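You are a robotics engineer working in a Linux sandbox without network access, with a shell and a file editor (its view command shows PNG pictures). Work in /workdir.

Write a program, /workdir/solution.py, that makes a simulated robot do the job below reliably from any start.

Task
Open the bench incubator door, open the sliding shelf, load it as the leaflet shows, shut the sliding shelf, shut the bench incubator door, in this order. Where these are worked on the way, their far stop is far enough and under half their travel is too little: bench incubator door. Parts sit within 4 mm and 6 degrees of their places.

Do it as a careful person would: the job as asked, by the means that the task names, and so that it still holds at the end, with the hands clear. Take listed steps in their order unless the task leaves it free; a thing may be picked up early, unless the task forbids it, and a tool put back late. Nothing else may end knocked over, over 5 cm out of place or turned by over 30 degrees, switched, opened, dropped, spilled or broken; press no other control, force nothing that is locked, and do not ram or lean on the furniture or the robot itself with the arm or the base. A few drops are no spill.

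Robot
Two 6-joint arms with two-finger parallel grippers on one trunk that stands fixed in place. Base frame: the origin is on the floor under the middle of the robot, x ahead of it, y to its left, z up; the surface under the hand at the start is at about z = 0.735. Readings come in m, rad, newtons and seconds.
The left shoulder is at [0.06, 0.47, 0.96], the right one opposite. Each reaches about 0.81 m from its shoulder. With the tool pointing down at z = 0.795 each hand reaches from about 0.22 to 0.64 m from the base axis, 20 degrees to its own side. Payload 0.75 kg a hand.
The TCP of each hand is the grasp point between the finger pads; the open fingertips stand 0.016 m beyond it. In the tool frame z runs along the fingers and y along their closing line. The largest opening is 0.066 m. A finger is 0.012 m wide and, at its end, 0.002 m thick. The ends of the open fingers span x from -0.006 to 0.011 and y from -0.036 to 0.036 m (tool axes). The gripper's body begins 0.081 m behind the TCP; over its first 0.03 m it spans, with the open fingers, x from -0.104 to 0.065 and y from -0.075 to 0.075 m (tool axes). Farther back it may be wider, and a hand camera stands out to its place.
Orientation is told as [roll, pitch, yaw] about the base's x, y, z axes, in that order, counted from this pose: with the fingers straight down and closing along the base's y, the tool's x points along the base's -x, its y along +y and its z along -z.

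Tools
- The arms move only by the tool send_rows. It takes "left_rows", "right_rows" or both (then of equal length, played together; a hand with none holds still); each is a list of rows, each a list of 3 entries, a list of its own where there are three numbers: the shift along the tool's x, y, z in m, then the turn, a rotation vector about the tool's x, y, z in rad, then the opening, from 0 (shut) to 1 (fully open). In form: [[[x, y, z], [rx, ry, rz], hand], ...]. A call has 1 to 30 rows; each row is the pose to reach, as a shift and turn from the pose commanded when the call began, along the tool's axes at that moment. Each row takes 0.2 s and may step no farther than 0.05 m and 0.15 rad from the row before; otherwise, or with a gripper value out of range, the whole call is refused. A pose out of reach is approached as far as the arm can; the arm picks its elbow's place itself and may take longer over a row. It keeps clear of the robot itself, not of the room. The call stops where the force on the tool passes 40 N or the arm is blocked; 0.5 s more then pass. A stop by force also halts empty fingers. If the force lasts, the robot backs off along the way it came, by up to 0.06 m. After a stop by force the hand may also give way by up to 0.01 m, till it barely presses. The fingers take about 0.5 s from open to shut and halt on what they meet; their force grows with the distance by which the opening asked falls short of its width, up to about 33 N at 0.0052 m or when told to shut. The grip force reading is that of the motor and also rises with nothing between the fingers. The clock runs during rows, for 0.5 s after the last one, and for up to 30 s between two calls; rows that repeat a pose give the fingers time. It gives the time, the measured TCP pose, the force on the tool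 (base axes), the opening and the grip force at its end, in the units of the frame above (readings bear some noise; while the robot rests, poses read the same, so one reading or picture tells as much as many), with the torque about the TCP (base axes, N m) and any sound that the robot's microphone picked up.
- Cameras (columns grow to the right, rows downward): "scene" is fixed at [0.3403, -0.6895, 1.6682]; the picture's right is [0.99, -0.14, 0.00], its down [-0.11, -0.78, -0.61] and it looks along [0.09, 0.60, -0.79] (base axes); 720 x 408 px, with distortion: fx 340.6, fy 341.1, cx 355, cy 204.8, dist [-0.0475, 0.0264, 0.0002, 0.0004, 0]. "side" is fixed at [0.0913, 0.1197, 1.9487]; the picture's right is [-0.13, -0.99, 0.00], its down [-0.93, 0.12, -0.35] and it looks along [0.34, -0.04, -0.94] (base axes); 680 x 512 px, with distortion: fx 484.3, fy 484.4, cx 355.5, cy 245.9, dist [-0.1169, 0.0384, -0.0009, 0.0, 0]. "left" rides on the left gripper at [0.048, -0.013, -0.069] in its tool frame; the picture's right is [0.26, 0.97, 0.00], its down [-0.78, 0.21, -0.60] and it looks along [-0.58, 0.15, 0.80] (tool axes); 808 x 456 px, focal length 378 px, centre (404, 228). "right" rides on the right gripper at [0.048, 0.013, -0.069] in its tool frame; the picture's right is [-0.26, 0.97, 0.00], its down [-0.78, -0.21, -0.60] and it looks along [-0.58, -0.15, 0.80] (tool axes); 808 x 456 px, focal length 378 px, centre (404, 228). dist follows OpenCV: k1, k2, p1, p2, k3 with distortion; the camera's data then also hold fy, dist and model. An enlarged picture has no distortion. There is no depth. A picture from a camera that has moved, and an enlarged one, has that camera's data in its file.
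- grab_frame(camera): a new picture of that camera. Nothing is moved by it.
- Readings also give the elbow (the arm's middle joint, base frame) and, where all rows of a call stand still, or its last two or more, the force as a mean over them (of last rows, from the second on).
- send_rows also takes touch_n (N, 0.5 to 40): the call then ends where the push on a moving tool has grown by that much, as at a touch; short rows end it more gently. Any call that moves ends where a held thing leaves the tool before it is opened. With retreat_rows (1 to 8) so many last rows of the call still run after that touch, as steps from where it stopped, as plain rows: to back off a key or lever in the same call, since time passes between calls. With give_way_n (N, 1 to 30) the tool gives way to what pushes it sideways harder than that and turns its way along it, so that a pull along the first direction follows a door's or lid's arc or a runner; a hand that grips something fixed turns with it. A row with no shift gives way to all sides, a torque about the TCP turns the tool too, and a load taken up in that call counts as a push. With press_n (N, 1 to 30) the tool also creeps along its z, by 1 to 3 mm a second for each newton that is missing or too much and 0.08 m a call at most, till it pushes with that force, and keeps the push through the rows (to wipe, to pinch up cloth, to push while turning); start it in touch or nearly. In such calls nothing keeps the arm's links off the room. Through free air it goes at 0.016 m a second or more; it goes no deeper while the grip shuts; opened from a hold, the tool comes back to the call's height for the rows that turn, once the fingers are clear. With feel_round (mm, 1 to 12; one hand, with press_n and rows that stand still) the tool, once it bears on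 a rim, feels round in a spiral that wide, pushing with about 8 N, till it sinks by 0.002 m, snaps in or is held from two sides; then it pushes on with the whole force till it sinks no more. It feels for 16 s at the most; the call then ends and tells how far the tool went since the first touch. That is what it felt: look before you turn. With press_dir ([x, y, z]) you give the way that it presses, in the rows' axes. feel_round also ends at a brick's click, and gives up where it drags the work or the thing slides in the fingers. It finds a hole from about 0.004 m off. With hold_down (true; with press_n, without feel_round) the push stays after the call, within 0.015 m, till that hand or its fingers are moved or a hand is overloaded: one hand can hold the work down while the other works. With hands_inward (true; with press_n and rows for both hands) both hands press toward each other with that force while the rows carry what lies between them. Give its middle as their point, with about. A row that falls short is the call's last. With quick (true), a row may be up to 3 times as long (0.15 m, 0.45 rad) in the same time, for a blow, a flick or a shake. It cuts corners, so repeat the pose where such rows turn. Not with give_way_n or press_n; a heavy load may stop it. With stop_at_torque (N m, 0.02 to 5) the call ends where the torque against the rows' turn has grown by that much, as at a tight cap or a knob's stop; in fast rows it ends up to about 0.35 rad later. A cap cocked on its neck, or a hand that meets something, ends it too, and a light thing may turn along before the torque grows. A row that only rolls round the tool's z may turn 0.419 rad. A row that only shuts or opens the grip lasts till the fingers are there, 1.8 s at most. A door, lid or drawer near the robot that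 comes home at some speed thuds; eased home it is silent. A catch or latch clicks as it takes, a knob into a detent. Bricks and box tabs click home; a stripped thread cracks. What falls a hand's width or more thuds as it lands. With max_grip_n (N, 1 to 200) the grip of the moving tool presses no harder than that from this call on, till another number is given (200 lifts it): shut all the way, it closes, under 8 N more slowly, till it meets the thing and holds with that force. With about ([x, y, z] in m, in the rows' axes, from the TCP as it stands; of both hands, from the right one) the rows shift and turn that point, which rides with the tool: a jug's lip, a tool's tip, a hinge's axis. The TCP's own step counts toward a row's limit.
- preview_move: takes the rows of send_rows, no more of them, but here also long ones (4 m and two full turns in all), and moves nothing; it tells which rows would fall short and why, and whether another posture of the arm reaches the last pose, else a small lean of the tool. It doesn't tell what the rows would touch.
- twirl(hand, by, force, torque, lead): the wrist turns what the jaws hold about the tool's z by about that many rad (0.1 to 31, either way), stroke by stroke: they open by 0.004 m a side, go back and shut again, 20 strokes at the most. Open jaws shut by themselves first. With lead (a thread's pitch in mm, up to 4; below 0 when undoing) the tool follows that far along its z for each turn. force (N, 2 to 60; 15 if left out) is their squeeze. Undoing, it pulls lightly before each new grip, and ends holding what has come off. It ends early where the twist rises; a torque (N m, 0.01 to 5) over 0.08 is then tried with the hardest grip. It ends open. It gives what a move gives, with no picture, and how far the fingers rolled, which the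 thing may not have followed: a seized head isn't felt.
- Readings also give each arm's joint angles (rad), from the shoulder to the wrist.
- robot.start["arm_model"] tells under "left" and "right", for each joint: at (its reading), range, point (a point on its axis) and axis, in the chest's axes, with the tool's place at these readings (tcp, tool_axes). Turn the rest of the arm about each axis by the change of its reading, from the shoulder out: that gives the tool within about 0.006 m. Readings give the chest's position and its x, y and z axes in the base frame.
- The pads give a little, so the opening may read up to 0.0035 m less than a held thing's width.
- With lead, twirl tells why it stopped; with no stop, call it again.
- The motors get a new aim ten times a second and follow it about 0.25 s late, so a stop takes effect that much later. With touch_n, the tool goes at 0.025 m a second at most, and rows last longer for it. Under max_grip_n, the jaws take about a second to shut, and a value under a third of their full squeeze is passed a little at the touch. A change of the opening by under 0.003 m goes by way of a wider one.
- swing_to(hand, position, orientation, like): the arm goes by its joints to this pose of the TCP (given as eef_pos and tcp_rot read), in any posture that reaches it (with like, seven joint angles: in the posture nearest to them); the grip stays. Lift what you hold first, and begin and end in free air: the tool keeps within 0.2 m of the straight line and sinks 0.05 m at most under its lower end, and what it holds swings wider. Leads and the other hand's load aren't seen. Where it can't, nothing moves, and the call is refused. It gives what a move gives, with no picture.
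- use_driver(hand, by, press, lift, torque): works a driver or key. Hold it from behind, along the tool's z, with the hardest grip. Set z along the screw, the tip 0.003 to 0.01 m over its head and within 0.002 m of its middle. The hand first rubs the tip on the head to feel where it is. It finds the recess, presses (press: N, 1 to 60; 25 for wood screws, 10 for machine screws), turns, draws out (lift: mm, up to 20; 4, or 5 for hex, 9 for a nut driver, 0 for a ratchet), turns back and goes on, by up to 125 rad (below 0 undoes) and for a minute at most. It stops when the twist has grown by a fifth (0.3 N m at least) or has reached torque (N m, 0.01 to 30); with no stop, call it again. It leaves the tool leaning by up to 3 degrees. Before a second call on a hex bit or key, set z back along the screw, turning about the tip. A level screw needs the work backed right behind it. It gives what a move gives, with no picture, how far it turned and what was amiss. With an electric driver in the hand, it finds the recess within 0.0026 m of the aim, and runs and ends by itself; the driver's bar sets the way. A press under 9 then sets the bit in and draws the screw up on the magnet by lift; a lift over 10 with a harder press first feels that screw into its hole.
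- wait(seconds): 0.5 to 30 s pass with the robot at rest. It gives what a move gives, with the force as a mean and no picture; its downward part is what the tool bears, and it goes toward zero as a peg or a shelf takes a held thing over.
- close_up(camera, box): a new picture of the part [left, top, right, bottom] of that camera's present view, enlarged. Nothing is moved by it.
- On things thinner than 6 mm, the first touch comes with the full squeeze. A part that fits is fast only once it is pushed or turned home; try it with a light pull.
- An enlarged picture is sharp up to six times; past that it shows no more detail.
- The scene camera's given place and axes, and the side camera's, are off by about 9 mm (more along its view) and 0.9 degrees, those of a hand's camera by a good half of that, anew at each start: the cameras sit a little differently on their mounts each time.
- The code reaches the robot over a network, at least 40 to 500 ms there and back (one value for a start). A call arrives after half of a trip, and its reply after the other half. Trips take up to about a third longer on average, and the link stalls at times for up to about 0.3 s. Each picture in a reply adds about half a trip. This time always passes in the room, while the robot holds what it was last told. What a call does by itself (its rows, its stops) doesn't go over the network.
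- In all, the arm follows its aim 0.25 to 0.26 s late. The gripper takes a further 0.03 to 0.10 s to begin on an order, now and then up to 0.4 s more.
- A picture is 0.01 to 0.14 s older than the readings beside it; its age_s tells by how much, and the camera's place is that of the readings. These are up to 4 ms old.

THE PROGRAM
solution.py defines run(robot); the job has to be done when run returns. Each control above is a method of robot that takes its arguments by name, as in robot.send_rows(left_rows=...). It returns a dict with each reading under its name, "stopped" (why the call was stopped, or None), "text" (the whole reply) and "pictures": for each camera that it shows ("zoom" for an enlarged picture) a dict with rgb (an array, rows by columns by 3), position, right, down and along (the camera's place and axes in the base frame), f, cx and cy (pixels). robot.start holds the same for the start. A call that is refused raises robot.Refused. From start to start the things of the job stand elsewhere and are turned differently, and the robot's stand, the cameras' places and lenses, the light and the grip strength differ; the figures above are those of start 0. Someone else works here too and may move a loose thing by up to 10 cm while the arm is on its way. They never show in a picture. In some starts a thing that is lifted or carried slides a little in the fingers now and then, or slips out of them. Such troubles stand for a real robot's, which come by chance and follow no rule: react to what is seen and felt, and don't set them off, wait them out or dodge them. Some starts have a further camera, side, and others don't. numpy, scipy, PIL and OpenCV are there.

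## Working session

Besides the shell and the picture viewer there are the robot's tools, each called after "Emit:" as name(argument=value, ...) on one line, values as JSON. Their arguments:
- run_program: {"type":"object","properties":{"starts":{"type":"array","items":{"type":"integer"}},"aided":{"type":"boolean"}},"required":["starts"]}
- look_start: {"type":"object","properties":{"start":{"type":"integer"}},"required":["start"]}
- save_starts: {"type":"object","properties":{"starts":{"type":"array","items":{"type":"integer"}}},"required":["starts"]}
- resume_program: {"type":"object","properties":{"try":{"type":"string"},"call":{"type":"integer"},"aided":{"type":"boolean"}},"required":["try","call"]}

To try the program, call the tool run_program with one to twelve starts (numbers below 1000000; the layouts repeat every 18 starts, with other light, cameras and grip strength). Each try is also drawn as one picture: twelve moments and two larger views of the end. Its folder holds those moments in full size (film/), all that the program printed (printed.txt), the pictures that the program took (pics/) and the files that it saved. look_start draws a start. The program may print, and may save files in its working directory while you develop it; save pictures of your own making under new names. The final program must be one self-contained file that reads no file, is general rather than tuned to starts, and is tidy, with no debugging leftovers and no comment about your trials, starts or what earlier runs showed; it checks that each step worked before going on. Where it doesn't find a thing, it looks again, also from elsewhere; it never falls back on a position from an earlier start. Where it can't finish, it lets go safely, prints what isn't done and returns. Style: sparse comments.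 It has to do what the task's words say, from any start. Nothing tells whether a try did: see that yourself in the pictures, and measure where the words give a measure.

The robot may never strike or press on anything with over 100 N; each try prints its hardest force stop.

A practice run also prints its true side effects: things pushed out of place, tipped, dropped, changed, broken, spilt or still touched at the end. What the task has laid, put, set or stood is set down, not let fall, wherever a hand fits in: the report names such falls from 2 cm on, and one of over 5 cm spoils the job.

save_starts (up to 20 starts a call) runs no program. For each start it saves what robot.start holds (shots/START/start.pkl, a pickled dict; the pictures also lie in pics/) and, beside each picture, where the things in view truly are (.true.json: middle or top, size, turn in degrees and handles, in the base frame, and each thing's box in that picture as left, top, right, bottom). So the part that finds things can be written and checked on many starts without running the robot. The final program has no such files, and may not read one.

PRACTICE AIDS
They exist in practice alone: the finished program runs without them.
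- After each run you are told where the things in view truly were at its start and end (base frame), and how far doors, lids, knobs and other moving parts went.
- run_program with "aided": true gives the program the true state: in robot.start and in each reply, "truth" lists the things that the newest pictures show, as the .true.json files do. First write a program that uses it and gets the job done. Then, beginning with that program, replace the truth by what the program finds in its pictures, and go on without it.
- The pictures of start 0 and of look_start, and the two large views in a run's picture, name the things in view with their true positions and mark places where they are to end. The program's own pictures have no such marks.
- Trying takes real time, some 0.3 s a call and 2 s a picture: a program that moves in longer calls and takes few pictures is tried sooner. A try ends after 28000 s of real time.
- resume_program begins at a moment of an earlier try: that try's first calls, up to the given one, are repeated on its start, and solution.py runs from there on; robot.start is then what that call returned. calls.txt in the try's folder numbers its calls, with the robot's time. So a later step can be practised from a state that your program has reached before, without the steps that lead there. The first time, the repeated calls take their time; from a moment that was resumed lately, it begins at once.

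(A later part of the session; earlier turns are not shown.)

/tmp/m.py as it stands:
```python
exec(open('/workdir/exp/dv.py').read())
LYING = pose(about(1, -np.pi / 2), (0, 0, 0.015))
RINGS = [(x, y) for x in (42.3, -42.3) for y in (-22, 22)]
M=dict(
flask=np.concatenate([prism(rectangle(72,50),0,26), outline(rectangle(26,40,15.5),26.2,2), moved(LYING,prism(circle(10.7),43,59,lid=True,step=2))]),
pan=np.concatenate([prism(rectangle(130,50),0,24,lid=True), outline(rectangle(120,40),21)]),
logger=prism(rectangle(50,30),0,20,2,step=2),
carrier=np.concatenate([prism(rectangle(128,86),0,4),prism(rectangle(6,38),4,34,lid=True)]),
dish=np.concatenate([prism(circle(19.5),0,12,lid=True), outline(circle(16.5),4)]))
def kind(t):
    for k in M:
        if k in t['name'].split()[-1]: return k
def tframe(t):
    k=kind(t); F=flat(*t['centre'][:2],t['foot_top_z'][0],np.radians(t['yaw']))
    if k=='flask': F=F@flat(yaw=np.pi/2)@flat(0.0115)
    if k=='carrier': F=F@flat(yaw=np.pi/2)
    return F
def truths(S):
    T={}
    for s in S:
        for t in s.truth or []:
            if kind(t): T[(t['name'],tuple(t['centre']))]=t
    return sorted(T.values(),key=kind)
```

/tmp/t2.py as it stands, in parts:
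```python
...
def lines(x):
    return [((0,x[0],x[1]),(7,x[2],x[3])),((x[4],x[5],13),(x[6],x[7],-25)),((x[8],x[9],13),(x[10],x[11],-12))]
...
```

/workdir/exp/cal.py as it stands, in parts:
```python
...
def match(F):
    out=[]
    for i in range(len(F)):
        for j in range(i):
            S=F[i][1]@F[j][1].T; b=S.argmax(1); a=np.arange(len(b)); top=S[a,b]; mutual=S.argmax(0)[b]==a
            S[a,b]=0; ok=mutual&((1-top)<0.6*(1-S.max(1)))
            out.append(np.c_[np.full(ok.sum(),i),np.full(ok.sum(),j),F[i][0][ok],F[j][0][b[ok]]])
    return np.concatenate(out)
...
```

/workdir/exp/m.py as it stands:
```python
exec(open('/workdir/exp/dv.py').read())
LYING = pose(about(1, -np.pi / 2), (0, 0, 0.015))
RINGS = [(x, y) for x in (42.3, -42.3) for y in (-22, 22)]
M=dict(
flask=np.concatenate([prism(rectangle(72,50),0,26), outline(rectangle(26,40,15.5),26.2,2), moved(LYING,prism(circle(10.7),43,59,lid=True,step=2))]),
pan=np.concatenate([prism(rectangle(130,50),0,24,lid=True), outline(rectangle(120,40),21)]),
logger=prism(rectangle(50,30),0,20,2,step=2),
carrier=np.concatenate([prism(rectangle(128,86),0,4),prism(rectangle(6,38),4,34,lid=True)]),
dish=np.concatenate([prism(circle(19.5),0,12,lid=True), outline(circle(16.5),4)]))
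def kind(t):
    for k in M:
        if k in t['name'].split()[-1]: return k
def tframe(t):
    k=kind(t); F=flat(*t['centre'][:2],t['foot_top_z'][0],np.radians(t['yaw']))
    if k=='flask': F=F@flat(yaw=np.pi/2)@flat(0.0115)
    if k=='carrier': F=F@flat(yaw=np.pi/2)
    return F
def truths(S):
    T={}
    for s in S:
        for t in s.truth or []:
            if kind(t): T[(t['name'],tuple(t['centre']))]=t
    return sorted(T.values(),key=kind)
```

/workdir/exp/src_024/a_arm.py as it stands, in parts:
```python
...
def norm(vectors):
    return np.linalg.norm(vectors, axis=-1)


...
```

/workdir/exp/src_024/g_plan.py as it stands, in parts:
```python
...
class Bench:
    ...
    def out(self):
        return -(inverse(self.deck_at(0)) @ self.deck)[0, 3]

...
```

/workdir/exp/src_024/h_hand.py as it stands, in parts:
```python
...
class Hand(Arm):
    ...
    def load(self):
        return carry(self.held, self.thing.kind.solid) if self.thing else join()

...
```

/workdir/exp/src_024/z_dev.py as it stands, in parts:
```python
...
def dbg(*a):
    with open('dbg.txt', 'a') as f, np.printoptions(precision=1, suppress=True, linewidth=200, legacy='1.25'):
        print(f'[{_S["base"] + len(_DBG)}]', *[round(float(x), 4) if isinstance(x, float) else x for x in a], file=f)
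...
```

```bash
cd /workdir && cat exp/ldx.py exp/ld.py exp/pm.py; sed -n 1,60p exp/dv.py; ./lg 024_start6 | cut -c1-200 | awk -F'[][]' '$2>=150 && $2<=240'
```

```text
# extracts all load pictures of runs into exp/loads.pkl
exec(open('/workdir/exp/m.py').read())
import re
out=[]
for d in sorted(glob.glob('runs/'+sys.argv[1])):
    A,S=load(d[5:]); by={s.call:s for s in S}; cab=pickle.load(open(sorted(glob.glob(d+'/state_*'))[0],'rb'))['bench']['cabinet']; seq=None
    for l in open(d+'/dbg.txt'):
        m=re.match(r'\[(\d+)\]\s+MOVE (.*) (left|right) \d+ (\(.*?\))',l)
        if m: seq=dict(run=d[5:],kind=m[2],arm=m[3],args=eval(m[4]),cab=cab,pics=[]); out.append(seq)
        m=re.match(r'\[(\d+)\]\s+load .*\] \S+ (\[.*)',l)
        if m:
            s=by[int(m[1])]; seq['pics'].append(dict(call=s.call,png=cv2.imencode('.png',s.rgb)[1],gap=s.gap,tool=s.tool,camera=s.camera,truth=s.truth,old=m[2]))
    del S,by
pickle.dump([s for s in out if s['pics']],open('exp/loads.pkl','wb')); print(len(out))
exec(open('/workdir/exp/m.py').read())
import re
L=pickle.load(open('exp/loads.pkl','rb')); K={k.name:k for k in STOCK}
link,A=mkarms(start(4))
def mk(p):
    s=Shot.__new__(Shot); s.arm=a=copy.copy(A[0]); a.mount=inverse(p['tool'])@p['camera']; s.rgb=cv2.imdecode(p['png'],1); s.gap=p['gap']; s.focal=377.8; s.centre=np.array([403.5,227.5]); s.given=np.eye(4); a.forward=lambda q:p['tool']; s.locate(); return s
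def err(kind,F,seq,p):
    c=seq['cab']; F=flat(0.51,round(c[1,3]/.05)*.05,c[2,3])@inverse(c)@F
    T=[t for t in p['truth'] if 'size' in t and t['name'].split()[-1]==kind.name.split()[-1]]
    P=kind.solid.reshape(-1,3); c=carry(F,(P.min(0)+P.max(0))/2); t=min(T,key=lambda t:norm(c-t['centre']))
    yaw=np.radians(t['yaw']+90*(kind.name[-5:] in('flask','rrier')))
    return np.r_[(c-t['centre'])*1e3,0 if kind.round else np.degrees(wrap(yaw_of(F)-yaw,np.pi)),np.degrees(np.arccos(min(1,F[2,2])))-t['tilt']]
def measure(kind,g,shot,held,first):
    fr=shot.tool@held; own=join() if kind.round else carry(fr,kind.solid[1:])
    fits=[max((Fit(moved(t,kind.edges),fr,[shot],g.play*k,own,fr@g.pivot) for t in kind.turns[:1+(kind is LOGGER)]),key=lambda f:f.support) for k in(NAR,1)]
    f=fits[int(fits[1].support>fits[0].support+MAR)]
    return f,fits
NAR=float(os.environ.get('NAR',.2)); MAR=float(os.environ.get('MAR',.08))
R={}; IMS=[]; SH=os.environ.get("SH","").split()
for seq in L:
    kind=K[seq['kind']]; g=[g for g in kind.grasps+[PAN_PINCH] if np.allclose(g.args,seq['args'])][0]; held=inverse(flat(z=.0035*(g is PAN_PINCH))@g.tool)
    key=(kind.name.split()[-1],seq['args'][0],seq['args'][4])
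    if len(sys.argv)>1 and not re.search(sys.argv[1],str(key)): continue
    for n,p in enumerate(seq['pics']):
        if re.search(r'tilt\d\d',p['old']): continue
        s=mk(p); f,fits=measure(kind,g,s,held,n==0)
        if f.support>GOOD_FIT: held=inverse(s.tool)@f.frame
        e=err(kind,s.tool@held,seq,p); o=np.array(eval(p['old'].split(']')[0]+']')+[float(p['old'].split()[3][:-3])])
        R.setdefault(key,[]).append((seq['run']+seq['arm'],e,o,n,f.support))
        if f"{seq['run'][9:]}:{p['call']}" in SH: IMS.append(overlay(s,moved(s.tool@held,kind.edges),360))
        if len(sys.argv)>2 and n in eval(os.environ.get('I','range(99)')): print(seq['run'][9:],p['call'],seq['args'][3:],[round(float(x.support),2) for x in fits],f.count,e.round(1),p['old'])
for k,v in R.items():
    v=[x for x in v if x[3]>0]; E=np.array([x[1] for x in v]); O=np.array([x[2] for x in v])
    print(k,len(v),'new rms',np.sqrt((E**2).mean(0)),'max',np.abs(E).max(0).round(1),'old rms',np.sqrt((O**2).mean(0)),'max',np.abs(O).max(0),'sup',np.percentile([x[4] for x in v],[0,10,50]))
if IMS: save(grid(IMS[:int(os.environ.get('N',12))],4))
# pm.py scale cols RUN:call,call ... : montage of pictures
exec(open('/workdir/exp/m.py').read())
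k=float(sys.argv[1]); ims=[]
for a in sys.argv[3:]:
    d,cs=a.split(':'); A,S=load(d)
    base=int(open(glob.glob(f'/workdir/runs/{d}/dbg.txt')[0]).read().split(']')[0][1:]); base*=base>1
    for c in map(int,cs.split(',')):
        s=[s for s in S if s.call+base<=c][-1]
        ims.append(cv2.putText(cv2.resize(s.rgb,None,fx=k,fy=k,interpolation=cv2.INTER_AREA),f'{d[9:]}:{s.call+base}',(4,16),0,.6,(0,255,0)))
save(grid(ims,int(sys.argv[2])))
import sys,glob,pickle,os,time,json
sys.path.insert(0,'/workdir/exp')
from base import loadrun
for f in sorted(glob.glob('/workdir/src/[a-y]_*.py')): exec(compile(open(f).read(),f,'exec'))
np.set_printoptions(precision=2,suppress=True,linewidth=190)
def dbg(*a): print(*a)
def off(*a): return ''
class FR:
    def __init__(s,st): s.start=st
def mkarms(st):
    link=Link(FR(st)); return link,[Arm(link,h) for h in ('left','right')]
def start(s=4): return pickle.load(open(f'/workdir/shots/{s}/start.pkl','rb'))
def load(d,cal=None):
    d=glob.glob(f'/workdir/runs/{d}')[0]; st,L=loadrun(d)
    if 'arm_model' not in st or 'left' not in st['pictures'] or 'right' not in st['pictures']: st=start(4)
    link,A=mkarms(st); f=cal or d+'/cal.pkl'
    if os.path.exists(f):
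        c=pickle.load(open(f,'rb'))
        for a in A: a.offsets,a.mount,a.given_mount=c[a.name]
    S=[]
    for n,e in enumerate(L):
        for c,p in e['reply']['pictures'].items():
            if e['args']['camera'] not in ('left','right'): continue
            link.readings=e['read']; s=Shot(A[e['args']['camera']=='right'],p); s.truth=e['reply'].get('truth'); s.call=n+1; s.file=p['file']; S.append(s)
    return A,S
def cat(ims,ax=1):
    m=max(i.shape[1-ax] for i in ims)
    return np.concatenate([np.pad(i,((0,(m-i.shape[0])*ax),(0,(m-i.shape[1])*(1-ax)),(0,0))) for i in ims],ax)
def grid(ims,n): return cat([cat(ims[i:i+n]) for i in range(0,len(ims),n)],0)
def save(im,n='a'): cv2.imwrite(f'/workdir/v/{n}.png',im[...,::-1])
def ortho(p,F,ax,val,a,b,res,g=0.01,gam=1):
    o=[[1,2],[0,2],[1,0]][ax]
    A=np.arange(a[0],a[1],res*np.sign(a[1]-a[0])); B=np.arange(b[0],b[1],res*np.sign(b[1]-b[0]))
    X=np.zeros((len(B),len(A),3)); X[...,ax]=val; X[...,o[0]]=A[None]; X[...,o[1]]=B[:,None]
    u=p.project(carry(F,X)).astype(np.float32); im=cv2.remap((255*(p.rgb/255.)**gam).astype(np.uint8),u[...,0],u[...,1],cv2.INTER_CUBIC); G=im.copy()
    for V,k in ((A,0),(B,1)):
        for t in np.arange(np.ceil(V.min()/g),V.max()/g)*g:
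            i=int(np.abs(V-t).argmin())
            if k: G[i]=(0,255,0); cv2.putText(im,f'{t*1e3:.0f}',(0,i-1),0,.35,(0,255,255))
            else: G[:,i]=(0,255,0); cv2.putText(im,f'{t*1e3:.0f}',(i+1,9),0,.35,(0,255,255))
    return cv2.addWeighted(im,.8,G,.2,0)
def visible(shot,edges,blockers=join()):
    facing = (edges[:, 2:4] * (shot.eye - edges[:, :1])).sum(2) > 0
    seen = edges[np.where(edges[:, 4, 0] > 0, facing[:, 0] != facing[:, 1], facing.any(1))]
    seen = seen[shot.shows(seen[:, 0], blockers)]
    ac=unit(np.cross(seen[:,1],unit(seen[:,0]-shot.eye))); ac*=np.where((ac*(seen[:,2]+seen[:,3])).sum(1,keepdims=True)<0,-1,1)
    return shot.project(seen[:,0]+ac*seen[:,4,1:2])
def overlay(shot,edges,size=400,blockers=join(),full=False,gam=.8):
    u=visible(shot,edges,blockers); al=shot.project(edges[:,0])
    if full or not len(u): c=np.array([404,228.]); k=size/808; W,H=size,size*456//808
    else:
        al=np.clip(al,0,[808,456]); c=(al.min(0)+al.max(0))/2; k=size/(np.ptp(al,axis=0).max()*1.25+10); W=H=size
    M=np.array([[k,0,W/2-k*c[0]],[0,k,H/2-k*c[1]]]); im=cv2.warpAffine((255*(shot.rgb/255.)**gam).astype(np.uint8),M,(W,H),flags=cv2.INTER_CUBIC)
    for p in u*k+M[:,2]: cv2.circle(im,tuple((p*16).astype(int)),12,(0,255,0),-1,cv2.LINE_AA,4)
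    return im
[152] see door 0.73 129 [79.8 79.7] [79.7, 0.0]
[153] ==== STEP 3 making room for the shelf t 336.1 cpu 47
[153] MOVE carrier left 29 (6, 0, 20, -0.5, 0, 1.6, 0.0) [461.2 63.5] (([415., 575.]), 0.0)
[156] fit carrier 1 0.81 144 [0.1 -0.9 -1.1 0. 0. -1.2] off [-1.2, -1.0, -1.3] 0.1deg tilt0
[159] fit carrier 2 0.5 230 [0.3 0.1 1.2 0. -0. -0.9] off [-1.5, -1.2, -0.1] 0.0deg tilt0
[160] reach [0.2 -1.1 0.3]
[161] gripped carrier 0.0051 0.006
[163] load carrier 0.19 86 [1. -0.1 0. -0.7 -18.3 -0.1] 0.0051 [0.3, -2.8, 0.3] -0.4deg tilt0
[169] load carrier 0.06 83 [1. 0. 1.5 -0.1 -49.3 0.1] 0.0051 [0.7, -1.1, 19.8] 0.1deg tilt2
[172] down 13.4697
[172] !!!! RETRY the carrier met something on its way down
[175] load carrier 0.06 86 [-1.5 0. -1.5 -0.1 26.5 0.1] 0.0051 [0.4, -4.0, 12.7] -0.5deg tilt0
[178] load carrier 0.1 88 [-3.8 -0.1 -5.9 -1. 78.9 0.4] 0.0051 [1.5, -5.9, 8.0] -0.2deg tilt1
[181] down 12.9884
[181] !!!! RETRY the carrier met something on its way down
[184] load carrier 0.16 83 [-2.6 -0.4 -9.2 -3.8 3.2 -0.] 0.0053 [1.1, -5.2, 3.8] -0.5deg tilt0
[187] load carrier 0.12 79 [-6.1 -0.1 -8.8 -1.9 -35.1 1.4] 0.0053 [0.8, -7.9, 5.1] -0.0deg tilt2
[190] down 12.8938
[190] !!!! RETRY the carrier met something on its way down
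[193] load carrier 0.06 84 [-1.4 -0. -1.3 -0. 15.4 0.1] 0.0054 [0.6, -3.3, 12.0] -0.7deg tilt0
[196] load carrier 0.13 81 [-6. -0.2 -7.1 -2.1 3.6 1.1] 0.0054 [1.4, -8.4, 5.7] -0.2deg tilt2
[199] down 12.6892
[199] !!!! RETRY the carrier met something on its way down
[202] load carrier 0.07 84 [-1.4 -0. -1.1 -0.1 5. 0.1] 0.0054 [0.4, -3.8, 12.0] -0.9deg tilt0
[205] load carrier 0.13 82 [-4. -0.1 -7.3 -1.2 0.8 0.7] 0.0054 [0.9, -6.4, 5.5] -0.8deg tilt2
[208] down 12.761
[208] !!!! RETRY the carrier met something on its way down
[211] load carrier 0.06 86 [-0.8 -0. -1.2 -0.1 24.7 0.1] 0.0052 [0.6, -3.0, 15.9] 0.3deg tilt2
[213] REPLY ['stopped in row 5 (left hand): the held thing left the tool; the commanded pose is now the measured one']
[213] !!!! RETRY the left arm was stopped: stopped in row 5 (left hand): the held thing left the tool; the commanded pose is now the measured one
[229] SEEK carrier [415.8 574.9] 4 [(([414.6, 575.6, 734.5]), 0.71, 497, '[-0.0, -2.1, -0.5] 0.4deg tilt0'), (([412.5, 577.2, 741.]), 0.39, 496, '[-1.8, -1.2, 6.0] 0.6deg tilt0')]
[230] ==== STEP 4 opening the shelf t 485.3 cpu 77
[234] reach [0.9 -0.7 0.3]
[237] shelf 0.193 0.1932 [6.6 -15. -9.2]
[238] shelf 0.198 0.1952 [12.2 -19. -10.]
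[239] shelf 0.202 0.1957 [16.4 -18.3 -11.7]
```

```bash
cd /workdir && python3 exp/pm.py 0.55 3 024_start8:208,213,251,257 024_start6:163,169,175,178,184
```

```text
(no output)
```

View /workdir/v/a.png

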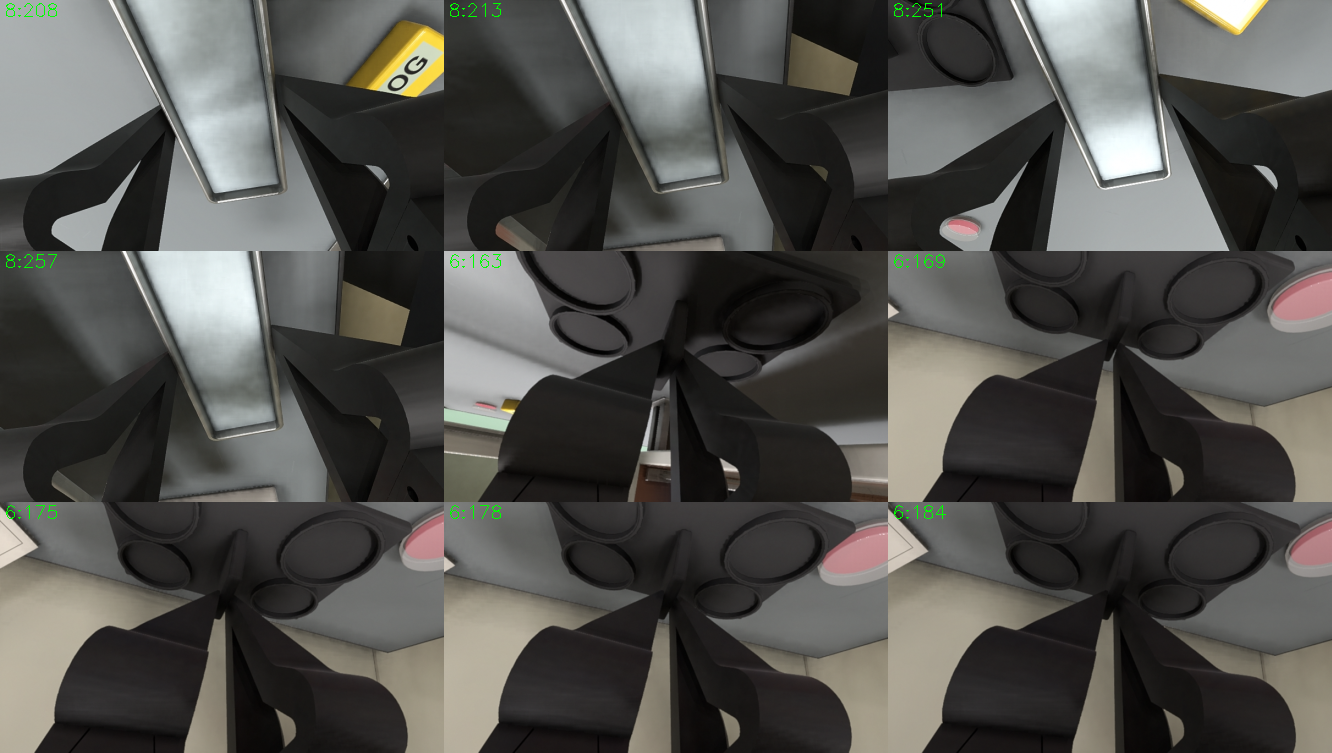

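```bash
cd /workdir && cat lg; grep -v " aim \|reach" runs/024_start2/dbg.txt | cut -c1-190 | awk -F'[][]' '$2>=425 && $2<=700' | sed 's/  */ /g'
```

```text
#!/bin/bash
# lg RUNDIR : compact log
grep -v '^  File\|^    [a-z~^]\|^Traceback\|^      *[~^]' /workdir/runs/$1/dbg.txt | sed 's/  */ /g; s/array//g; s/\[ /[/g; s/ \]/]/g'
[426] MOVE dish left 12 (38.5, 0, 10, 0.15, 0, 0.0, 0.0) [245.1 24.5] None
[430] fit dish 1 0.72 91 [-0.5 1.1 -2.3 0. 0. -0. ] off [1.0, 0.6, -1.7] 0.0deg tilt0
[433] fit dish 2 0.74 185 [ 0.1 -0.2 -0.8 0. 0. 0. ] off [1.0, 0.4, -2.5] 0.0deg tilt0
[436] gripped dish 0.0373 0.0385
[438] load dish 0.45 88 [ 0.6 0.1 0.6 0. -8. -0. ] 0.0373 [0.1, 0.1, -1.8] 0.0deg tilt1
[443] load dish 0.39 87 [-0.2 -0. 0.3 0.1 -1.6 0. ] 0.0373 [0.0, -0.1, 0.4] 0.0deg tilt1
[445] load dish 0.41 87 [-0.1 -0. 0.1 0. -3.4 -0. ] 0.0373 [0.2, -0.0, 0.1] 0.0deg tilt1
[448] load dish 0.39 87 [ 0. 0. -0. 0. -1.1 -0. ] 0.0373 [0.3, -0.0, -0.1] 0.0deg tilt0
[448] highest [ 0.2 -0.1 2.1] -0.0042
[450] load dish 0.37 87 [-0. 0. -0. 0. -1.2 -0. ] 0.0373 [-0.1, 0.2, -0.1] 0.0deg tilt0
[450] highest [1.9 0.5 2.3] 0.0134
[452] load dish 0.41 87 [-0. -0. 0. 0. -1.2 0. ] 0.0373 [-0.7, -0.6, 0.2] 0.0deg tilt1
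[458] load dish 0.38 87 [ 0. 0. -0. 0. -1.5 -0. ] 0.0373 [0.4, -0.4, -0.0] 0.0deg tilt0
[458] highest [ 0.2 -0.1 2.2] 0.0156
[460] load dish 0.38 87 [-0. 0. -0. 0. -0.8 -0. ] 0.0373 [-0.4, -0.4, -0.2] 0.0deg tilt0
[460] highest [1.8 0.2 2. ] 0.0246
[462] load dish 0.4 87 [-0. -0. 0. 0. -0.4 -0. ] 0.0373 [0.2, -0.5, 0.1] 0.0deg tilt1
[467] load dish 0.38 87 [ 0. 0. -0. 0. -0.3 -0. ] 0.0373 [0.3, -0.3, -0.0] 0.0deg tilt1
[467] highest [ 0.5 -0.2 2.2] 0.0034
[469] load dish 0.38 87 [-0. 0. 0. 0. 0.5 -0. ] 0.0373 [-0.2, 0.3, -0.1] 0.0deg tilt1
[469] highest [ 1.9 -0.9 2. ] 0.0066
[471] load dish 0.41 87 [-0. -0. -0. 0. -0.5 0. ] 0.0373 [-0.3, -0.3, -0.0] 0.0deg tilt1
[474] load dish 0.38 87 [ 0. 0. -0. 0. 0.2 -0. ] 0.0373 [0.1, 0.5, -0.1] 0.0deg tilt0
[474] highest [ 0.6 -0.4 2. ] -0.0058
[476] load dish 0.38 87 [-0. -0. -0. 0. 0.1 -0. ] 0.0373 [-0.6, -0.1, -0.1] 0.0deg tilt1
[476] highest [ 2.2 -1. 2. ] -0.0032
[478] load dish 0.4 87 [-0. -0. -0. 0. 0.2 -0. ] 0.0373 [0.1, 0.0, 0.2] 0.0deg tilt1
[481] load dish 0.39 87 [ 0. 0. -0. 0. -0.1 -0. ] 0.0373 [-0.3, -0.3, -0.1] 0.0deg tilt1
[481] highest [-0. -0.5 2.1] -0.0051
[483] load dish 0.37 86 [-0. 0. 0. 0. -0.9 -0. ] 0.0373 [-0.3, 0.3, 0.3] 0.0deg tilt1
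[483] highest [ 1.7 -0.7 2.1] 0.0201
[485] load dish 0.4 87 [-0. -0. -0. 0. 0.7 0. ] 0.0373 [0.4, 0.2, 0.1] 0.0deg tilt1
[488] load dish 0.38 87 [ 0. 0. 0. 0. 0. -0.] 0.0373 [-0.2, -0.1, -0.1] 0.0deg tilt1
[488] highest [ 0.7 -0.3 2. ] 0.0166
[490] load dish 0.37 86 [-0. 0. 0. 0. -0.1 0. ] 0.0373 [0.2, 0.1, -0.0] 0.0deg tilt1
[490] highest [ 1.3 -1.1 2.2] 0.0229
[490] !!!! RETRY the dish does not go into its place
[493] load dish 0.4 87 [ 0. -0. -0. 0. 1.5 0. ] 0.0373 [-0.7, -0.4, 0.2] 0.0deg tilt1
[498] load dish 0.64 87 [ 0.3 0.1 -0.4 0. 8.4 -0. ] 0.0373 [1.0, -0.4, -0.5] 0.0deg tilt1
[500] down -0.598
[513] shelf 3 0.38 1596 [ 0.1 0.4 -0. ] [-0.3 0.4 -1.2] [79.5, 0.1931]
[513] MOVE dish left 16 (38.5, 0, 10, 0.15, 0, 0.0, 0.0) [274.5 150.5] None
[515] fit dish 1 0.81 96 [-0.7 -0.5 -1.2 -0. -0. -0. ] off [0.5, -0.5, -1.7] 0.0deg tilt0
[517] fit dish 2 0.66 192 [ 0.2 -0.1 0.3 -0. -0. -0. ] off [0.4, -0.6, -1.4] 0.0deg tilt0
[520] gripped dish 0.0372 0.0385
[522] load dish 0.48 85 [-0.4 0.1 1.1 0.1 -6.2 -0. ] 0.0372 [0.5, -0.2, -1.2] 0.0deg tilt0
[527] load dish 0.43 86 [-0.1 -0. 0.3 0. -3.8 0. ] 0.0372 [0.0, -0.4, 0.1] 0.0deg tilt1
[529] load dish 0.42 86 [-0. -0. 0. 0. -1.6 0. ] 0.0372 [-0.5, -0.2, 0.6] 0.0deg tilt1
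[532] load dish 0.38 86 [ 0. 0. -0. 0. 0.6 -0. ] 0.0372 [-0.6, -0.1, -0.0] 0.0deg tilt1
[532] highest [ 0.4 -0.2 2. ] 0.0043
[534] load dish 0.39 86 [-0. 0. -0. 0. 0.5 -0. ] 0.0372 [-0.5, 0.2, 0.0] 0.0deg tilt1
[534] highest [1.5 0.2 2.2] 0.0119
[537] load dish 0.41 86 [-0. -0. -0. 0. -1.1 0. ] 0.0372 [-0.3, 0.2, 0.6] 0.0deg tilt1
[542] load dish 0.38 86 [ 0. 0. -0. 0. 0.3 -0. ] 0.0372 [-0.4, -0.1, 0.1] 0.0deg tilt1
[542] highest [ 0.4 -0.3 2.3] 0.0066
[544] load dish 0.38 86 [ 0. 0. -0. 0. 0.9 -0. ] 0.0372 [-0.0, 0.2, -0.1] 0.0deg tilt1
[544] highest [0.6 0.1 2.2] 0.0242
[546] load dish 0.41 86 [-0. -0. 0. 0. -0.9 0. ] 0.0372 [-0.3, -0.4, 0.2] 0.0deg tilt1
[551] load dish 0.39 86 [ 0. 0. -0. 0. 0.4 -0. ] 0.0372 [0.4, 0.4, 0.2] 0.0deg tilt1
[551] highest [0.6 0.2 2.4] -0.0033
[553] load dish 0.38 86 [-0. 0. -0. 0. 0.7 -0. ] 0.0372 [-0.2, -0.6, 0.1] 0.0deg tilt1
[553] highest [ 1.8 -0.6 2.3] 0.0108
[555] load dish 0.41 86 [-0. -0. 0. 0. -1.2 0. ] 0.0372 [-0.6, 0.1, -0.0] 0.0deg tilt1
[559] load dish 0.39 86 [ 0. 0. -0. 0. 0. -0.] 0.0372 [-0.8, -0.0, 0.1] 0.0deg tilt0
[559] highest [-0.1 -0. 2. ] -0.0232
[561] load dish 0.38 86 [ 0. 0. 0. 0. 0.3 -0. ] 0.0372 [-0.6, -0.5, -0.1] 0.0deg tilt0
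[561] highest [ 1. -0.6 2.2] -0.0155
[563] load dish 0.42 86 [-0. -0. 0. 0. -1.5 0. ] 0.0372 [0.2, -0.2, 0.1] 0.0deg tilt0
[566] load dish 0.38 86 [ 0. 0. 0. 0. 1. -0.] 0.0372 [0.0, -0.2, 0.3] 0.0deg tilt1
[566] highest [ 0.2 -0.8 2.2] 0.0257
[568] load dish 0.38 86 [ 0. 0. 0. 0. 0.9 -0. ] 0.0372 [-0.2, -0.2, -0.1] 0.0deg tilt1
[568] highest [ 0.7 -1.1 2.1] 0.0452
[570] load dish 0.41 86 [-0. -0. 0. 0. -0.3 0. ] 0.0372 [-0.7, 0.3, 0.4] 0.0deg tilt1
[575] load dish 0.38 86 [ 0. 0. 0. 0. 0.1 -0. ] 0.0372 [0.4, 0.5, 0.1] 0.0deg tilt1
[575] highest [ 0.4 -0.4 2.2] 0.0034
[577] load dish 0.38 86 [-0. 0. 0. 0. 0.1 -0. ] 0.0372 [0.4, 0.0, 0.2] 0.0deg tilt1
[577] highest [0.9 0.1 2.1] 0.0085
[577] !!!! RETRY the dish does not go into its place
[580] load dish 0.43 86 [-0. -0. -0. 0. -1.1 0. ] 0.0372 [-0.4, -0.4, 0.7] 0.0deg tilt1
[584] load dish 0.62 87 [ 0.3 0.1 -0.4 0. 10.4 -0. ] 0.0372 [0.5, 0.2, -1.0] 0.0deg tilt2
[586] down -0.6959
[598] shelf 3 0.45 1478 [-0.4 -0.3 -0.1] [-0.5 0.1 -1.3] [79.5, 0.1933]
[598] MOVE dish left 18 (38.5, 0, 10, 0.15, 0, 0.0, 0.0) [273.7 150.8] None
[600] fit dish 1 0.81 96 [-0.8 -0.3 -0.9 -0. -0. 0. ] off [0.6, 0.1, -1.6] 0.0deg tilt0
[602] fit dish 2 0.75 190 [ 0.1 -0. 0.1 -0. -0. 0. ] off [0.5, 0.1, -1.5] 0.0deg tilt0
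[607] gripped dish 0.0374 0.0385
[609] load dish 0.49 81 [-1.5 0.1 0.8 0.1 -3.7 0. ] 0.0374 [-0.6, 0.1, -0.3] 0.0deg tilt0
[612] REPLY ['heard: thud', 'stopped in row 9 (left hand): the held thing left the tool; the commanded pose is now the measured one']
[612] !!!! RETRY the left arm was stopped: stopped in row 9 (left hand): the held thing left the tool; the commanded pose is now the measured one
[626] shelf 3 0.41 1562 [ 0. 0. -0.] [-0.6 0.1 -1.3] [79.5, 0.1932]
[635] SEEK dish [415.6 114.3] 4 [(array([339.2, 115.4, 740.3]), 0.42, 179, '[0.5, -1.3, 5.3] 0.0deg tilt180')]
[635] MOVE dish left 47 (38.5, 0, 11, -0.45, 0, 0.0, 0.0) [339.2 115.4] None
[637] fit dish 1 0.58 96 [ 1. 1.1 -0.2 -0. -0. 0. ] off [1.5, -0.2, 5.1] 0.0deg tilt180
[640] MISSES? dish 0.32 100 [-0.1 -0. 0.1] [1.5, -0.2, 5.1] 0.0deg tilt180
[640] fit dish 2 0.36 196 [-0.2 0.4 0.1 0. -0. -0. ] off [1.4, 0.2, 5.2] 0.0deg tilt180
[642] gripped dish 0.0 0.0385
[643] !!!! RETRY the grip missed the dish
[654] shelf 3 0.45 1468 [ 1. -0.1 -0.3] [-0.1 -0. -1.6] [79.4, 0.1926]
[663] SEEK dish [340. 116.8] 4 [(array([340.4, 134.1, 740.6]), 0.49, 327, '[0.9, -0.5, 5.6] 0.0deg tilt180'), (array([339.9, 134.2, 741.9]), 0.36, 337, '[0.2, -0.9, 6.9] 0.0deg tilt180')
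[663] MOVE dish left 22 (38.5, 0, 11, 0.3, 0, 0.0, 0.0) [340.4 134.1] None
[665] fit dish 1 0.53 100 [ 0.1 0.1 -0.4 -0. 0. -0. ] off [0.7, -0.6, 5.2] 0.0deg tilt180
[670] fit dish 2 0.33 184 [ 0.2 -0.3 0.6 -0. -0. 0. ] off [0.6, -0.3, 5.8] 0.0deg tilt180
[672] gripped dish 0.0 0.0385
[673] !!!! RETRY the grip missed the dish
[684] shelf 3 0.44 1408 [0.8 0.3 0.4] [-0.5 0.3 -1.2] [79.4, 0.1915]
[692] SEEK dish [340.2 134.4] 4 []
[700] SEEK dish [300. 220.] 4 []
```

```bash
cd /workdir && cat exp/base.py | grep -n "def loadrun" -A14; cat > exp/hi.py <<'E'
# hi.py glob kind: estimated vs true height/offset at each 'highest'
import sys,glob,pickle,re,numpy as np
np.set_printoptions(precision=1,suppress=True,linewidth=200)
for d in sorted(glob.glob('runs/'+sys.argv[1])):
    st,L=pickle.load(open(d+'/log.pkl','rb')); out=[]; dz=0
    for l in open(d+'/dbg.txt'):
        m=re.match(r'\[(\d+)\]\s+MOVE (.*) (left|right) \d+ (\(.*?\))',l)
        if m: kind=m[2]; out.append([m[1],m[3],eval(m[4])[3],'dz',dz])
        m=re.match(r'\[(\d+)\]\s+shelf 3 .*\] \[(.*)\] \[',l)
        if m: dz=float(m[2].split()[2])
        m=re.match(r'\[(\d+)\]\s+highest \[(.*)\] (\S+)',l)
        if m and sys.argv[2] in kind:
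            e=np.array(m[2].split(),float); r=L[int(m[1])-1]; T=r['reply']['truth']; p=np.array(r['read'][out[-1][1]+'_eef_pos'])
            t=min([t for t in T if t['name'].split()[-1]==kind.split()[-1]],key=lambda t:np.linalg.norm((p-t['centre'])))
            out[-1].append(f"{e[2]+float(m[3]):.1f}/{(t['centre'][2]*1e3-float(sys.argv[3])+13)%26-13:.1f}t{t['tilt']}")
    print(d)
    for o in out:
        if len(o)>5: print('  ',*o)
E
python3 exp/hi.py '024*' dish 835
```

```text
45:def loadrun(d):
46-    import glob
47-    st, L = pickle.load(open(d + '/log.pkl', 'rb'))
48-    fs = sorted((f for f in glob.glob(d + '/pics/*.png') if '/000_' not in f), key=lambda f: int(os.path.basename(f).split('_')[0]))
49-    ps = [(c, p) for e in L for c, p in e['reply']['pictures'].items()]
50-    for (c, p), f in zip(ps, fs[len(fs) - len(ps):]):
51-        assert c in f
52-        p['rgb'] = cv2.imread(f)[:, :, ::-1].copy(); p['file'] = f
53-    return st, L
54-class Bot:
55-    def __init__(s, robot):
56-        s.robot = robot; s.log = []; s.r = robot.start
57-        s.cmd = {h: read_pose(s.r, h) for h in ('left', 'right')}
58-        s.grip = {'left': 1.0, 'right': 1.0}
59-        s.kin = {h: Kin(robot.start, h) for h in ('left', 'right')} if 'arm_model' in robot.start else None
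runs/024_start1
   428 left 0.15 dz -3.0 2.2/0.0t0 2.4/0.0t0 2.6/0.0t0 2.4/0.0t0 2.5/0.0t0 2.6/0.0t0 2.3/0.0t0 2.3/0.0t0 2.4/0.0t0 2.3/0.0t0 2.4/0.0t0 2.4/0.0t0
   522 left 0.15 dz -3.1 2.1/0.0t0 2.3/0.0t0 2.3/0.0t0 2.8/0.0t0 2.6/0.0t0 2.8/0.0t0 2.6/0.0t0 2.7/0.0t0 2.6/0.0t1 2.3/0.0t0 2.4/0.0t0 2.4/0.0t0
   613 left 0.15 dz -2.8 2.3/0.0t1 2.1/0.0t0 2.4/0.0t0 2.2/0.0t0 2.4/0.0t0 2.3/0.0t0 6.1/4.0t1 2.0/0.0t0 2.3/0.0t0 2.2/0.0t0 2.2/0.0t0 2.3/0.0t0
   739 left 0.15 dz -1.9 1.9/0.0t1
   793 left -0.45 dz -1.9 0.6/0.0t0
   852 left 0 dz -1.9 1.3/0.0t0
   906 left 0 dz -1.9 3.9/1.0t2 3.4/0.0t1 2.1/0.0t1 1.9/0.0t0 1.9/0.0t1 1.9/0.0t0
runs/024_start10
   429 left 0.15 dz -0.1 1.7/1.0t1
   464 left -0.45 dz -0.1 0.8/0.0t1
   524 left 0 dz -0.1 0.9/1.0t0
   589 left 0 dz -0.1 0.7/0.0t1
runs/024_start11
   425 left 0.15 dz -0.6 5.2/4.0t0 0.9/0.0t1
   528 left -0.45 dz -0.5 -0.2/0.0t0
   571 left 0.45 dz -0.5 1.4/1.0t4
   628 left 0 dz -0.5 2.2/2.0t1 2.5/2.0t1 2.5/2.0t0 2.4/2.0t1 2.5/2.0t1 1.9/2.0t1 4.7/4.0t0 2.3/2.0t0 4.7/4.0t0 2.2/2.0t1 2.4/2.0t0 2.4/2.0t0
   762 left 0 dz -0.6 5.1/4.0t0 0.9/0.0t0
runs/024_start12
   417 left 0.15 dz -0.4 0.8/0.0t0
   476 left -0.45 dz -0.4 1.0/1.0t0
   510 right 0.45 dz -0.4 1.1/1.0t1
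   571 left 0 dz -0.5 1.3/0.0t1
runs/024_start13
   473 left 0.15 dz -1.3 1.4/0.0t1
   510 left -0.45 dz -1.3 1.5/1.0t1
   565 left 0 dz -1.3 1.4/1.0t1
   622 left 0 dz -1.3 2.1/1.0t0 2.1/1.0t1 2.2/1.0t1 2.1/1.0t1 2.2/1.0t0 2.1/1.0t0 2.4/1.0t0 2.4/1.0t0 2.3/1.0t0 2.2/1.0t0 5.6/4.0t2 4.5/1.0t5
   715 left 0 dz -1.3 2.0/1.0t0 2.0/1.0t1 2.3/1.0t0 2.4/1.0t0 2.2/1.0t1 2.2/1.0t1 3.0/1.0t2 3.1/1.0t2 2.5/1.0t1 2.3/1.0t1 3.2/1.0t4 2.9/1.0t4
   795 left 0 dz -1.0 1.7/1.0t1
runs/024_start14
   546 left 0.15 dz 0.3 0.8/0.0t0
   609 left -0.45 dz 0.3 2.2/2.0t1 2.3/2.0t1 1.9/2.0t0
   655 right -0.45 dz 0.3 1.2/1.0t1
   718 left 0 dz -0.4 0.7/0.0t1
runs/024_start2
   426 left 0.15 dz -1.2 2.1/1.0t0 2.3/1.0t0 2.2/1.0t0 2.0/1.0t0 2.2/1.0t1 2.0/1.0t1 2.0/1.0t0 2.0/1.0t1 2.1/1.0t1 2.1/1.0t1 2.0/1.0t1 2.2/1.0t1
   513 left 0.15 dz -1.2 2.0/1.0t1 2.2/1.0t1 2.3/1.0t1 2.2/1.0t1 2.4/1.0t1 2.3/1.0t1 2.0/1.0t0 2.2/1.0t0 2.2/1.0t1 2.1/1.0t1 2.2/1.0t1 2.1/1.0t1
runs/024_start3
   417 left 0.15 dz -0.4 1.4/1.0t1
   471 left -0.45 dz -0.4 -0.5/0.0t1
   528 left 0 dz -0.4 0.9/1.0t1
   584 left 0 dz -0.4 0.3/0.0t1
runs/024_start6
   574 left 0.15 dz -1.7 1.3/0.0t2
   628 left -0.45 dz -1.7 0.1/0.0t1
   691 left 0 dz -1.7 1.1/0.0t1
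   750 left 0.15 dz -1.7 2.0/0.0t2 1.9/0.0t1
runs/024_start8
```

```bash
cd /workdir && cat > exp/sl.py <<'E'
# sl.py glob: slip-outs
import sys,glob,pickle,re,numpy as np
np.set_printoptions(precision=0,suppress=True,linewidth=200)
for d in sorted(glob.glob('runs/'+sys.argv[1])):
    if not glob.glob(d+'/log.pkl'): continue
    st,L=pickle.load(open(d+'/log.pkl','rb')); lines=open(d+'/dbg.txt').readlines(); n=0
    for k,l in enumerate(lines):
        m=re.match(r'\[(\d+)\]\s+MOVE (.*) (left|right) \d+ (\(.*?\))',l)
        if m: kind,arm,args=m[2],m[3],m[4]
        m=re.match(r'\[(\d+)\]\s+gripped',l)
        if m: g=L[int(m[1])-1]['read']; n+=1
        m=re.match(r'\[(\d+)\] REPLY.*left the tool',l)
        if m:
            r=L[int(m[1])-1]['read']; sk=[x for x in lines[k:] if 'SEEK' in x and 'tilt' in x][:1]
            print(d[5:],m[1],'pick',n,kind,arm,args,'dt',round(r['time_s']-g['time_s'],1),'from',np.array(g[arm+'_eef_pos'])*1e3,'by',(np.array(r[arm+'_eef_pos'])-g[arm+'_eef_pos'])*1e3,'thud' in l,re.findall(r'tilt\d+',sk[0])[:1] if sk else '')
E
python3 exp/sl.py '02[34]*'
```

```text
023_start1 314 pick 7 carrier right (6, 0, 20, -0.25, 0, 1.6, 0.0) dt 8.6 from [ 274. -305.  764.] by [ 15.  11. 232.] True ['tilt0']
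023_start5 426 pick 10 dish left (38.5, 0, 10, 0.15, 0, 0.0, 0.0) dt 71.2 from [248.  22. 755.] by [ 89. 113. 222.] True ['tilt0']
024_start1 337 pick 8 carrier left (6, 0, 20, 0, 0, 1.6, 0.0) dt 7.8 from [257.  27. 767.] by [  9.  12. 168.] False ['tilt0']
024_start12 187 pick 3 pan right (50, 0, 12, 0, 0, 0.0, 0.0) dt 7.2 from [ 444. -307.  757.] by [ 14.   7. 203.] False ['tilt0']
024_start13 110 pick 2 carrier left (6, 0, 20, 0, 0, 1.6, 0.0) dt 2.4 from [264. 115. 766.] by [ 1. -0. 26.] False ['tilt0']
024_start14 231 pick 5 pan left (2.4, 64, 24, 0.52, 1, 1.6, 0.0) dt 11.7 from [429. 166. 857.] by [23. 12. 21.] False ['tilt9']
024_start14 287 pick 6 pan left (2.4, 64, 24, 0.52, 1, 1.6, 0.0) dt 52.0 from [443. 179. 860.] by [  67. -158.   15.] False ['tilt10']
024_start14 439 pick 10 carrier right (6, 0, 20, 0, 0, 1.6, 0.0) dt 8.1 from [ 456. -321.  766.] by [ -2.  15. 216.] True ['tilt0']
024_start2 612 pick 13 dish left (38.5, 0, 10, 0.15, 0, 0.0, 0.0) dt 9.1 from [270. 144. 752.] by [142. -37. 166.] True ['tilt180']
024_start6 213 pick 3 carrier left (6, 0, 20, -0.5, 0, 1.6, 0.0) dt 82.5 from [458.  61. 766.] by [-37. 514.  35.] False ['tilt0']
024_start6 446 pick 10 logger left (50, 0, 15, 0.25, 0, 1.6, 0.0) dt 2.3 from [267. -19. 764.] by [ 1. -2. 27.] False ['tilt0']
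024_start8 317 pick 5 pan right (50, 0, 12, 0, 0, 0.0, 0.0) dt 93.9 from [ 424. -275.  770.] by [-30.  96. 233.] True 
```

```bash
cd /workdir; w(){ ./lg $1 | cut -c1-200 | awk -F'[][]' "\$2>=$2 && \$2<=$3"; echo; }; w 024_start13 79 130; w 024_start6 312 335; w 024_start12 868 885; w 024_start2 300 320;  w 024_start6 888 906
```

```text
[80] fingers left 0.94 [-0.1 -0.1 0.1 0.4 -0.5 2.7]
[80] fingers right 0.96 [-0.4 -0.5 -0.8 -0. -0. 4.1]
[80] cabinet 891 0.5126 0.0478 0.6835 1916 [514.1 51.3 734.2] -0.0163
[80] found pan [(0.5, 0.65), (0.35, 0.43)]
[80] found carrier [(0.67, 0.72), (0.38, 0.37)]
[80] found logger [(0.64, 0.55), (0.36, 0.17)]
[80] found dish [(0.61, 0.77), (0.61, 0.72), (0.58, 0.71), (0.59, 0.69), (0.31, 0.17)]
[80] found orange flask [(0.7, 0.73), (0.67, 0.7), (0.68, 0.66), (0.32, 0.1)]
[80] found blue flask [(0.7, 0.72), (0.71, 0.71), (0.71, 0.7), (0.3, 0.1)]
[80] cabinet 891 0.5113 0.0477 0.6853 1916 [514.8 51.4 733.4] -0.0125
[80] found pan [(0.5, 0.64), (0.36, 0.43)]
[80] found carrier [(0.67, 0.72), (0.38, 0.37)]
[80] found logger [(0.65, 0.54), (0.37, 0.17)]
[80] found dish [(0.62, 0.77), (0.62, 0.72), (0.58, 0.71), (0.59, 0.66), (0.32, 0.17)]
[80] found orange flask [(0.71, 0.71), (0.68, 0.7), (0.69, 0.65), (0.33, 0.09)]
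[80] found blue flask [(0.7, 0.72), (0.72, 0.7), (0.72, 0.7), (0.3, 0.08)]
[81] ==== STEP 1 making room for the door t 184.3 cpu 34
[81] MOVE carrier left 24 (6, 0, 20, 0, 0, 1.6, 0.0) [353.2 144.8] (([375., 575.]), 0.0)
[83] fit carrier 1 0.71 144 [-0.6 0.4 0.3 -0. -0. 2.1] off [-0.3, -1.0, 0.1] 0.5deg tilt0
[86] fit carrier 2 0.54 188 [0. 0. 0.2 0. 0. 0.3] off [90.7, 32.0, 0.3] -1.4deg tilt0
[87] reach [-1.2 -0.1 -0.4]
[88] gripped carrier 0.0 0.006
[89] !!!! RETRY the grip missed the carrier
[101] SEEK carrier [353.5 145.4] 4 [(([262.9, 111.8, 734.6]), 0.71, 419, '[0.1, -1.7, -0.4] 0.7deg tilt0'), (([253.5, 173.1, 735.5]), 0.34, 362, '[-8.8, 59.2, 0.5] 0.7deg tilt0')]
[101] MOVE carrier left 24 (6, 0, 20, 0, 0, 1.6, 0.0) [262.9 111.8] (([375., 575.]), 0.0)
[103] fit carrier 1 0.91 142 [0.3 0.2 0.2 -0. 0. 1.5] off [0.3, -1.9, -0.3] 0.8deg tilt0
[105] fit carrier 2 0.75 186 [-0.3 0.1 0.4 -0. 0. -0.6] off [0.3, -1.6, 0.1] 0.8deg tilt0
[106] reach [-1.1 1.7 -1.5]
[107] reach [0.8 -0.1 -0.7]
[108] gripped carrier 0.0053 0.006
[109] !!!! RETRY the carrier slipped out
[110] REPLY ['stopped in row 1 (left hand): the held thing left the tool; the commanded pose is now the measured one']
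[110] !!!! RETRY the left arm was stopped: stopped in row 1 (left hand): the held thing left the tool; the commanded pose is now the measured one
[125] SEEK carrier [264. 110.4] 4 [(([263.5, 110.1, 734.5]), 0.75, 543, '[-0.4, -1.4, -0.5] -0.1deg tilt0')]
[125] MOVE carrier left 24 (6, 0, 20, 0, 0, 1.6, 0.0) [263.5 110.1] (([375., 575.]), 0.0)
[127] fit carrier 1 0.81 144 [0.1 -0.2 -0.2 0. -0. 1.9] off [-0.2, -1.2, -0.7] -0.0deg tilt0
[130] fit carrier 2 0.69 187 [-0.1 0.1 0.7 0. 0. -1.9] off [-0.3, -1.3, -0.0] -0.1deg tilt0

[312] load pan 0.83 54 [0. 0. -0.2 -1.3 -4.3 0.9] 0.0026 [4.1, -1.8, 0.1] 0.1deg tilt9
[313] reach [-1.1 0.7 -1.1]
[314] load pan 0.81 54 [-0. 0. 0. -2.2 1.3 0.4] 0.0026 [3.9, -0.4, -0.3] -0.1deg tilt9
[315] reach [-2.4 -0.4 -2.9]
[316] reach [-3.1 -0.6 -2.7]
[317] reach [-2.4 -1.1 -2.7]
[319] load pan 0.85 54 [-0. 0. 0. -1.3 3.4 -0.7] 0.0026 [3.9, -2.7, 0.1] -0.4deg tilt9
[320] reach [-2.1 -2.3 -0.3]
[321] reach [-3.1 -0.7 -2.4]
[322] reach [-3. -0.7 -2.5]
[323] REPLY ['stopped in row 2 (left hand): the force on the tool passed its limit at 40 N (the readings are from after the stop); the commanded pose is now the measured one']
[323] !!!! RETRY the left arm was stopped: stopped in row 2 (left hand): the force on the tool passed its limit at 40 N (the readings are from after the stop); the commanded pose is now the measured o
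[327] load pan 0.86 54 [0. 0. -0. 3.6 2.9 1.2] 0.0026 [3.8, -1.5, 0.5] -0.3deg tilt10
[332] load pan 0.86 54 [0. 0. -0. -4.3 3.1 -1.5] 0.0026 [3.9, -2.4, 2.0] -0.2deg tilt9
[335] down 2.8626

[869] see door 0.7 78 [49.2 49.2] [49.2, -0.0, 7.0]
[872] reach [-3.4 -1.1 -2.9]
[873] reach [-1.6 1.5 -3.7]
[874] reach [-0.4 0.8 -2.1]
[875] !!!! RETRY something is in the way of the left hand
[880] reach [-1.6 0.5 -2.]
[881] reach [-1.8 0.7 -3.1]
[882] reach [-1.3 0.4 -3.]

[300] gripped logger 0.0489 0.05
[302] load logger 0.48 148 [0.1 -0. -0.2 -0.4 -0.6 0.1] 0.0489 [-0.3, 0.6, -0.9] 0.8deg tilt0
[307] load logger 0.65 146 [-1.3 0.1 0.2 -4.6 -1.1 -0.4] 0.0489 [-0.4, -0.1, 0.9] 0.1deg tilt1
[308] reach [0.7 1.5 -1.6]
[309] load logger 0.57 146 [-0.1 -0. 0. -0.3 0.4 -0.] 0.0489 [-0.2, 0.1, 1.1] 0.2deg tilt1
[309] aim [0.1 -2.5 0. -0.1] [0. 9.4 0. -0.5 -10.7 -7.4]
[310] aim [-0.6 0. -0.5 -0.1] [0. 9.7 0. -5.5 0.1 5.9]
[311] aim [0. -0.1 0. -0.2] [0. 9.6 0. 0.1 -0.7 3.7]
[313] load logger 0.54 146 [0. 0. 0. -0.2 0.1 -0.] 0.0489 [-0.7, -0.3, 0.6] 0.4deg tilt0
[313] highest [1.3 -1. 9.9] 0.0143
[315] load logger 0.54 164 [-0. 0. 0.7 2.9 -108.3 -2.6] 0.0489 [-0.9, -0.0, 1.0] -0.3deg tilt6
[315] highest [2.9 -0.6 7.5] 2.3402
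[316] reach [0.8 0.4 0.4]
[317] load logger 0.58 164 [-0. -0. -0. 0.2 0.4 -0.2] 0.0489 [-1.2, -0.1, 0.2] -0.1deg tilt1
[317] !!!! RETRY the hand has no room to set the logger down as it is held
[320] load logger 0.64 164 [0. 0. -0. 0.2 0.2 -0.2] 0.0489 [-0.7, -0.4, 0.6] -0.1deg tilt1

[890] fit blue flask 1 0.73 171 [1.6 -0.2 -0.1 -0. 0. 2.4] off [0.4, -1.5, -0.8] -0.1deg tilt0
[893] fit blue flask 2 0.52 328 [0.1 -0. -0.9 0. 0. 14.2] off [0.5, -1.7, -1.6] 0.7deg tilt0
[894] reach [-1. -0.4 -0.5]
[895] gripped blue flask 0.0191 0.021
[897] load blue flask 0.83 62 [0.6 -0. 0.1 1.2 -3.6 -0.3] 0.0191 [1.5, -1.6, -1.3] 0.7deg tilt0
[902] load blue flask 0.78 62 [0.6 -0.1 -0.2 -58. 112. 2.4] 0.0191 [2.1, -1.2, -1.1] -0.1deg tilt6
[903] reach [-1.1 0.4 -3.2]
[904] reach [-0.9 0.6 0.1]
[905] load blue flask 0.75 61 [-0.1 -0. 0.1 -2. 0.4 0.1] 0.0191 [1.5, -0.7, -1.2] 0.5deg tilt0
[905] !!!! RETRY the hand has no room to set the blue flask down as it is held
```

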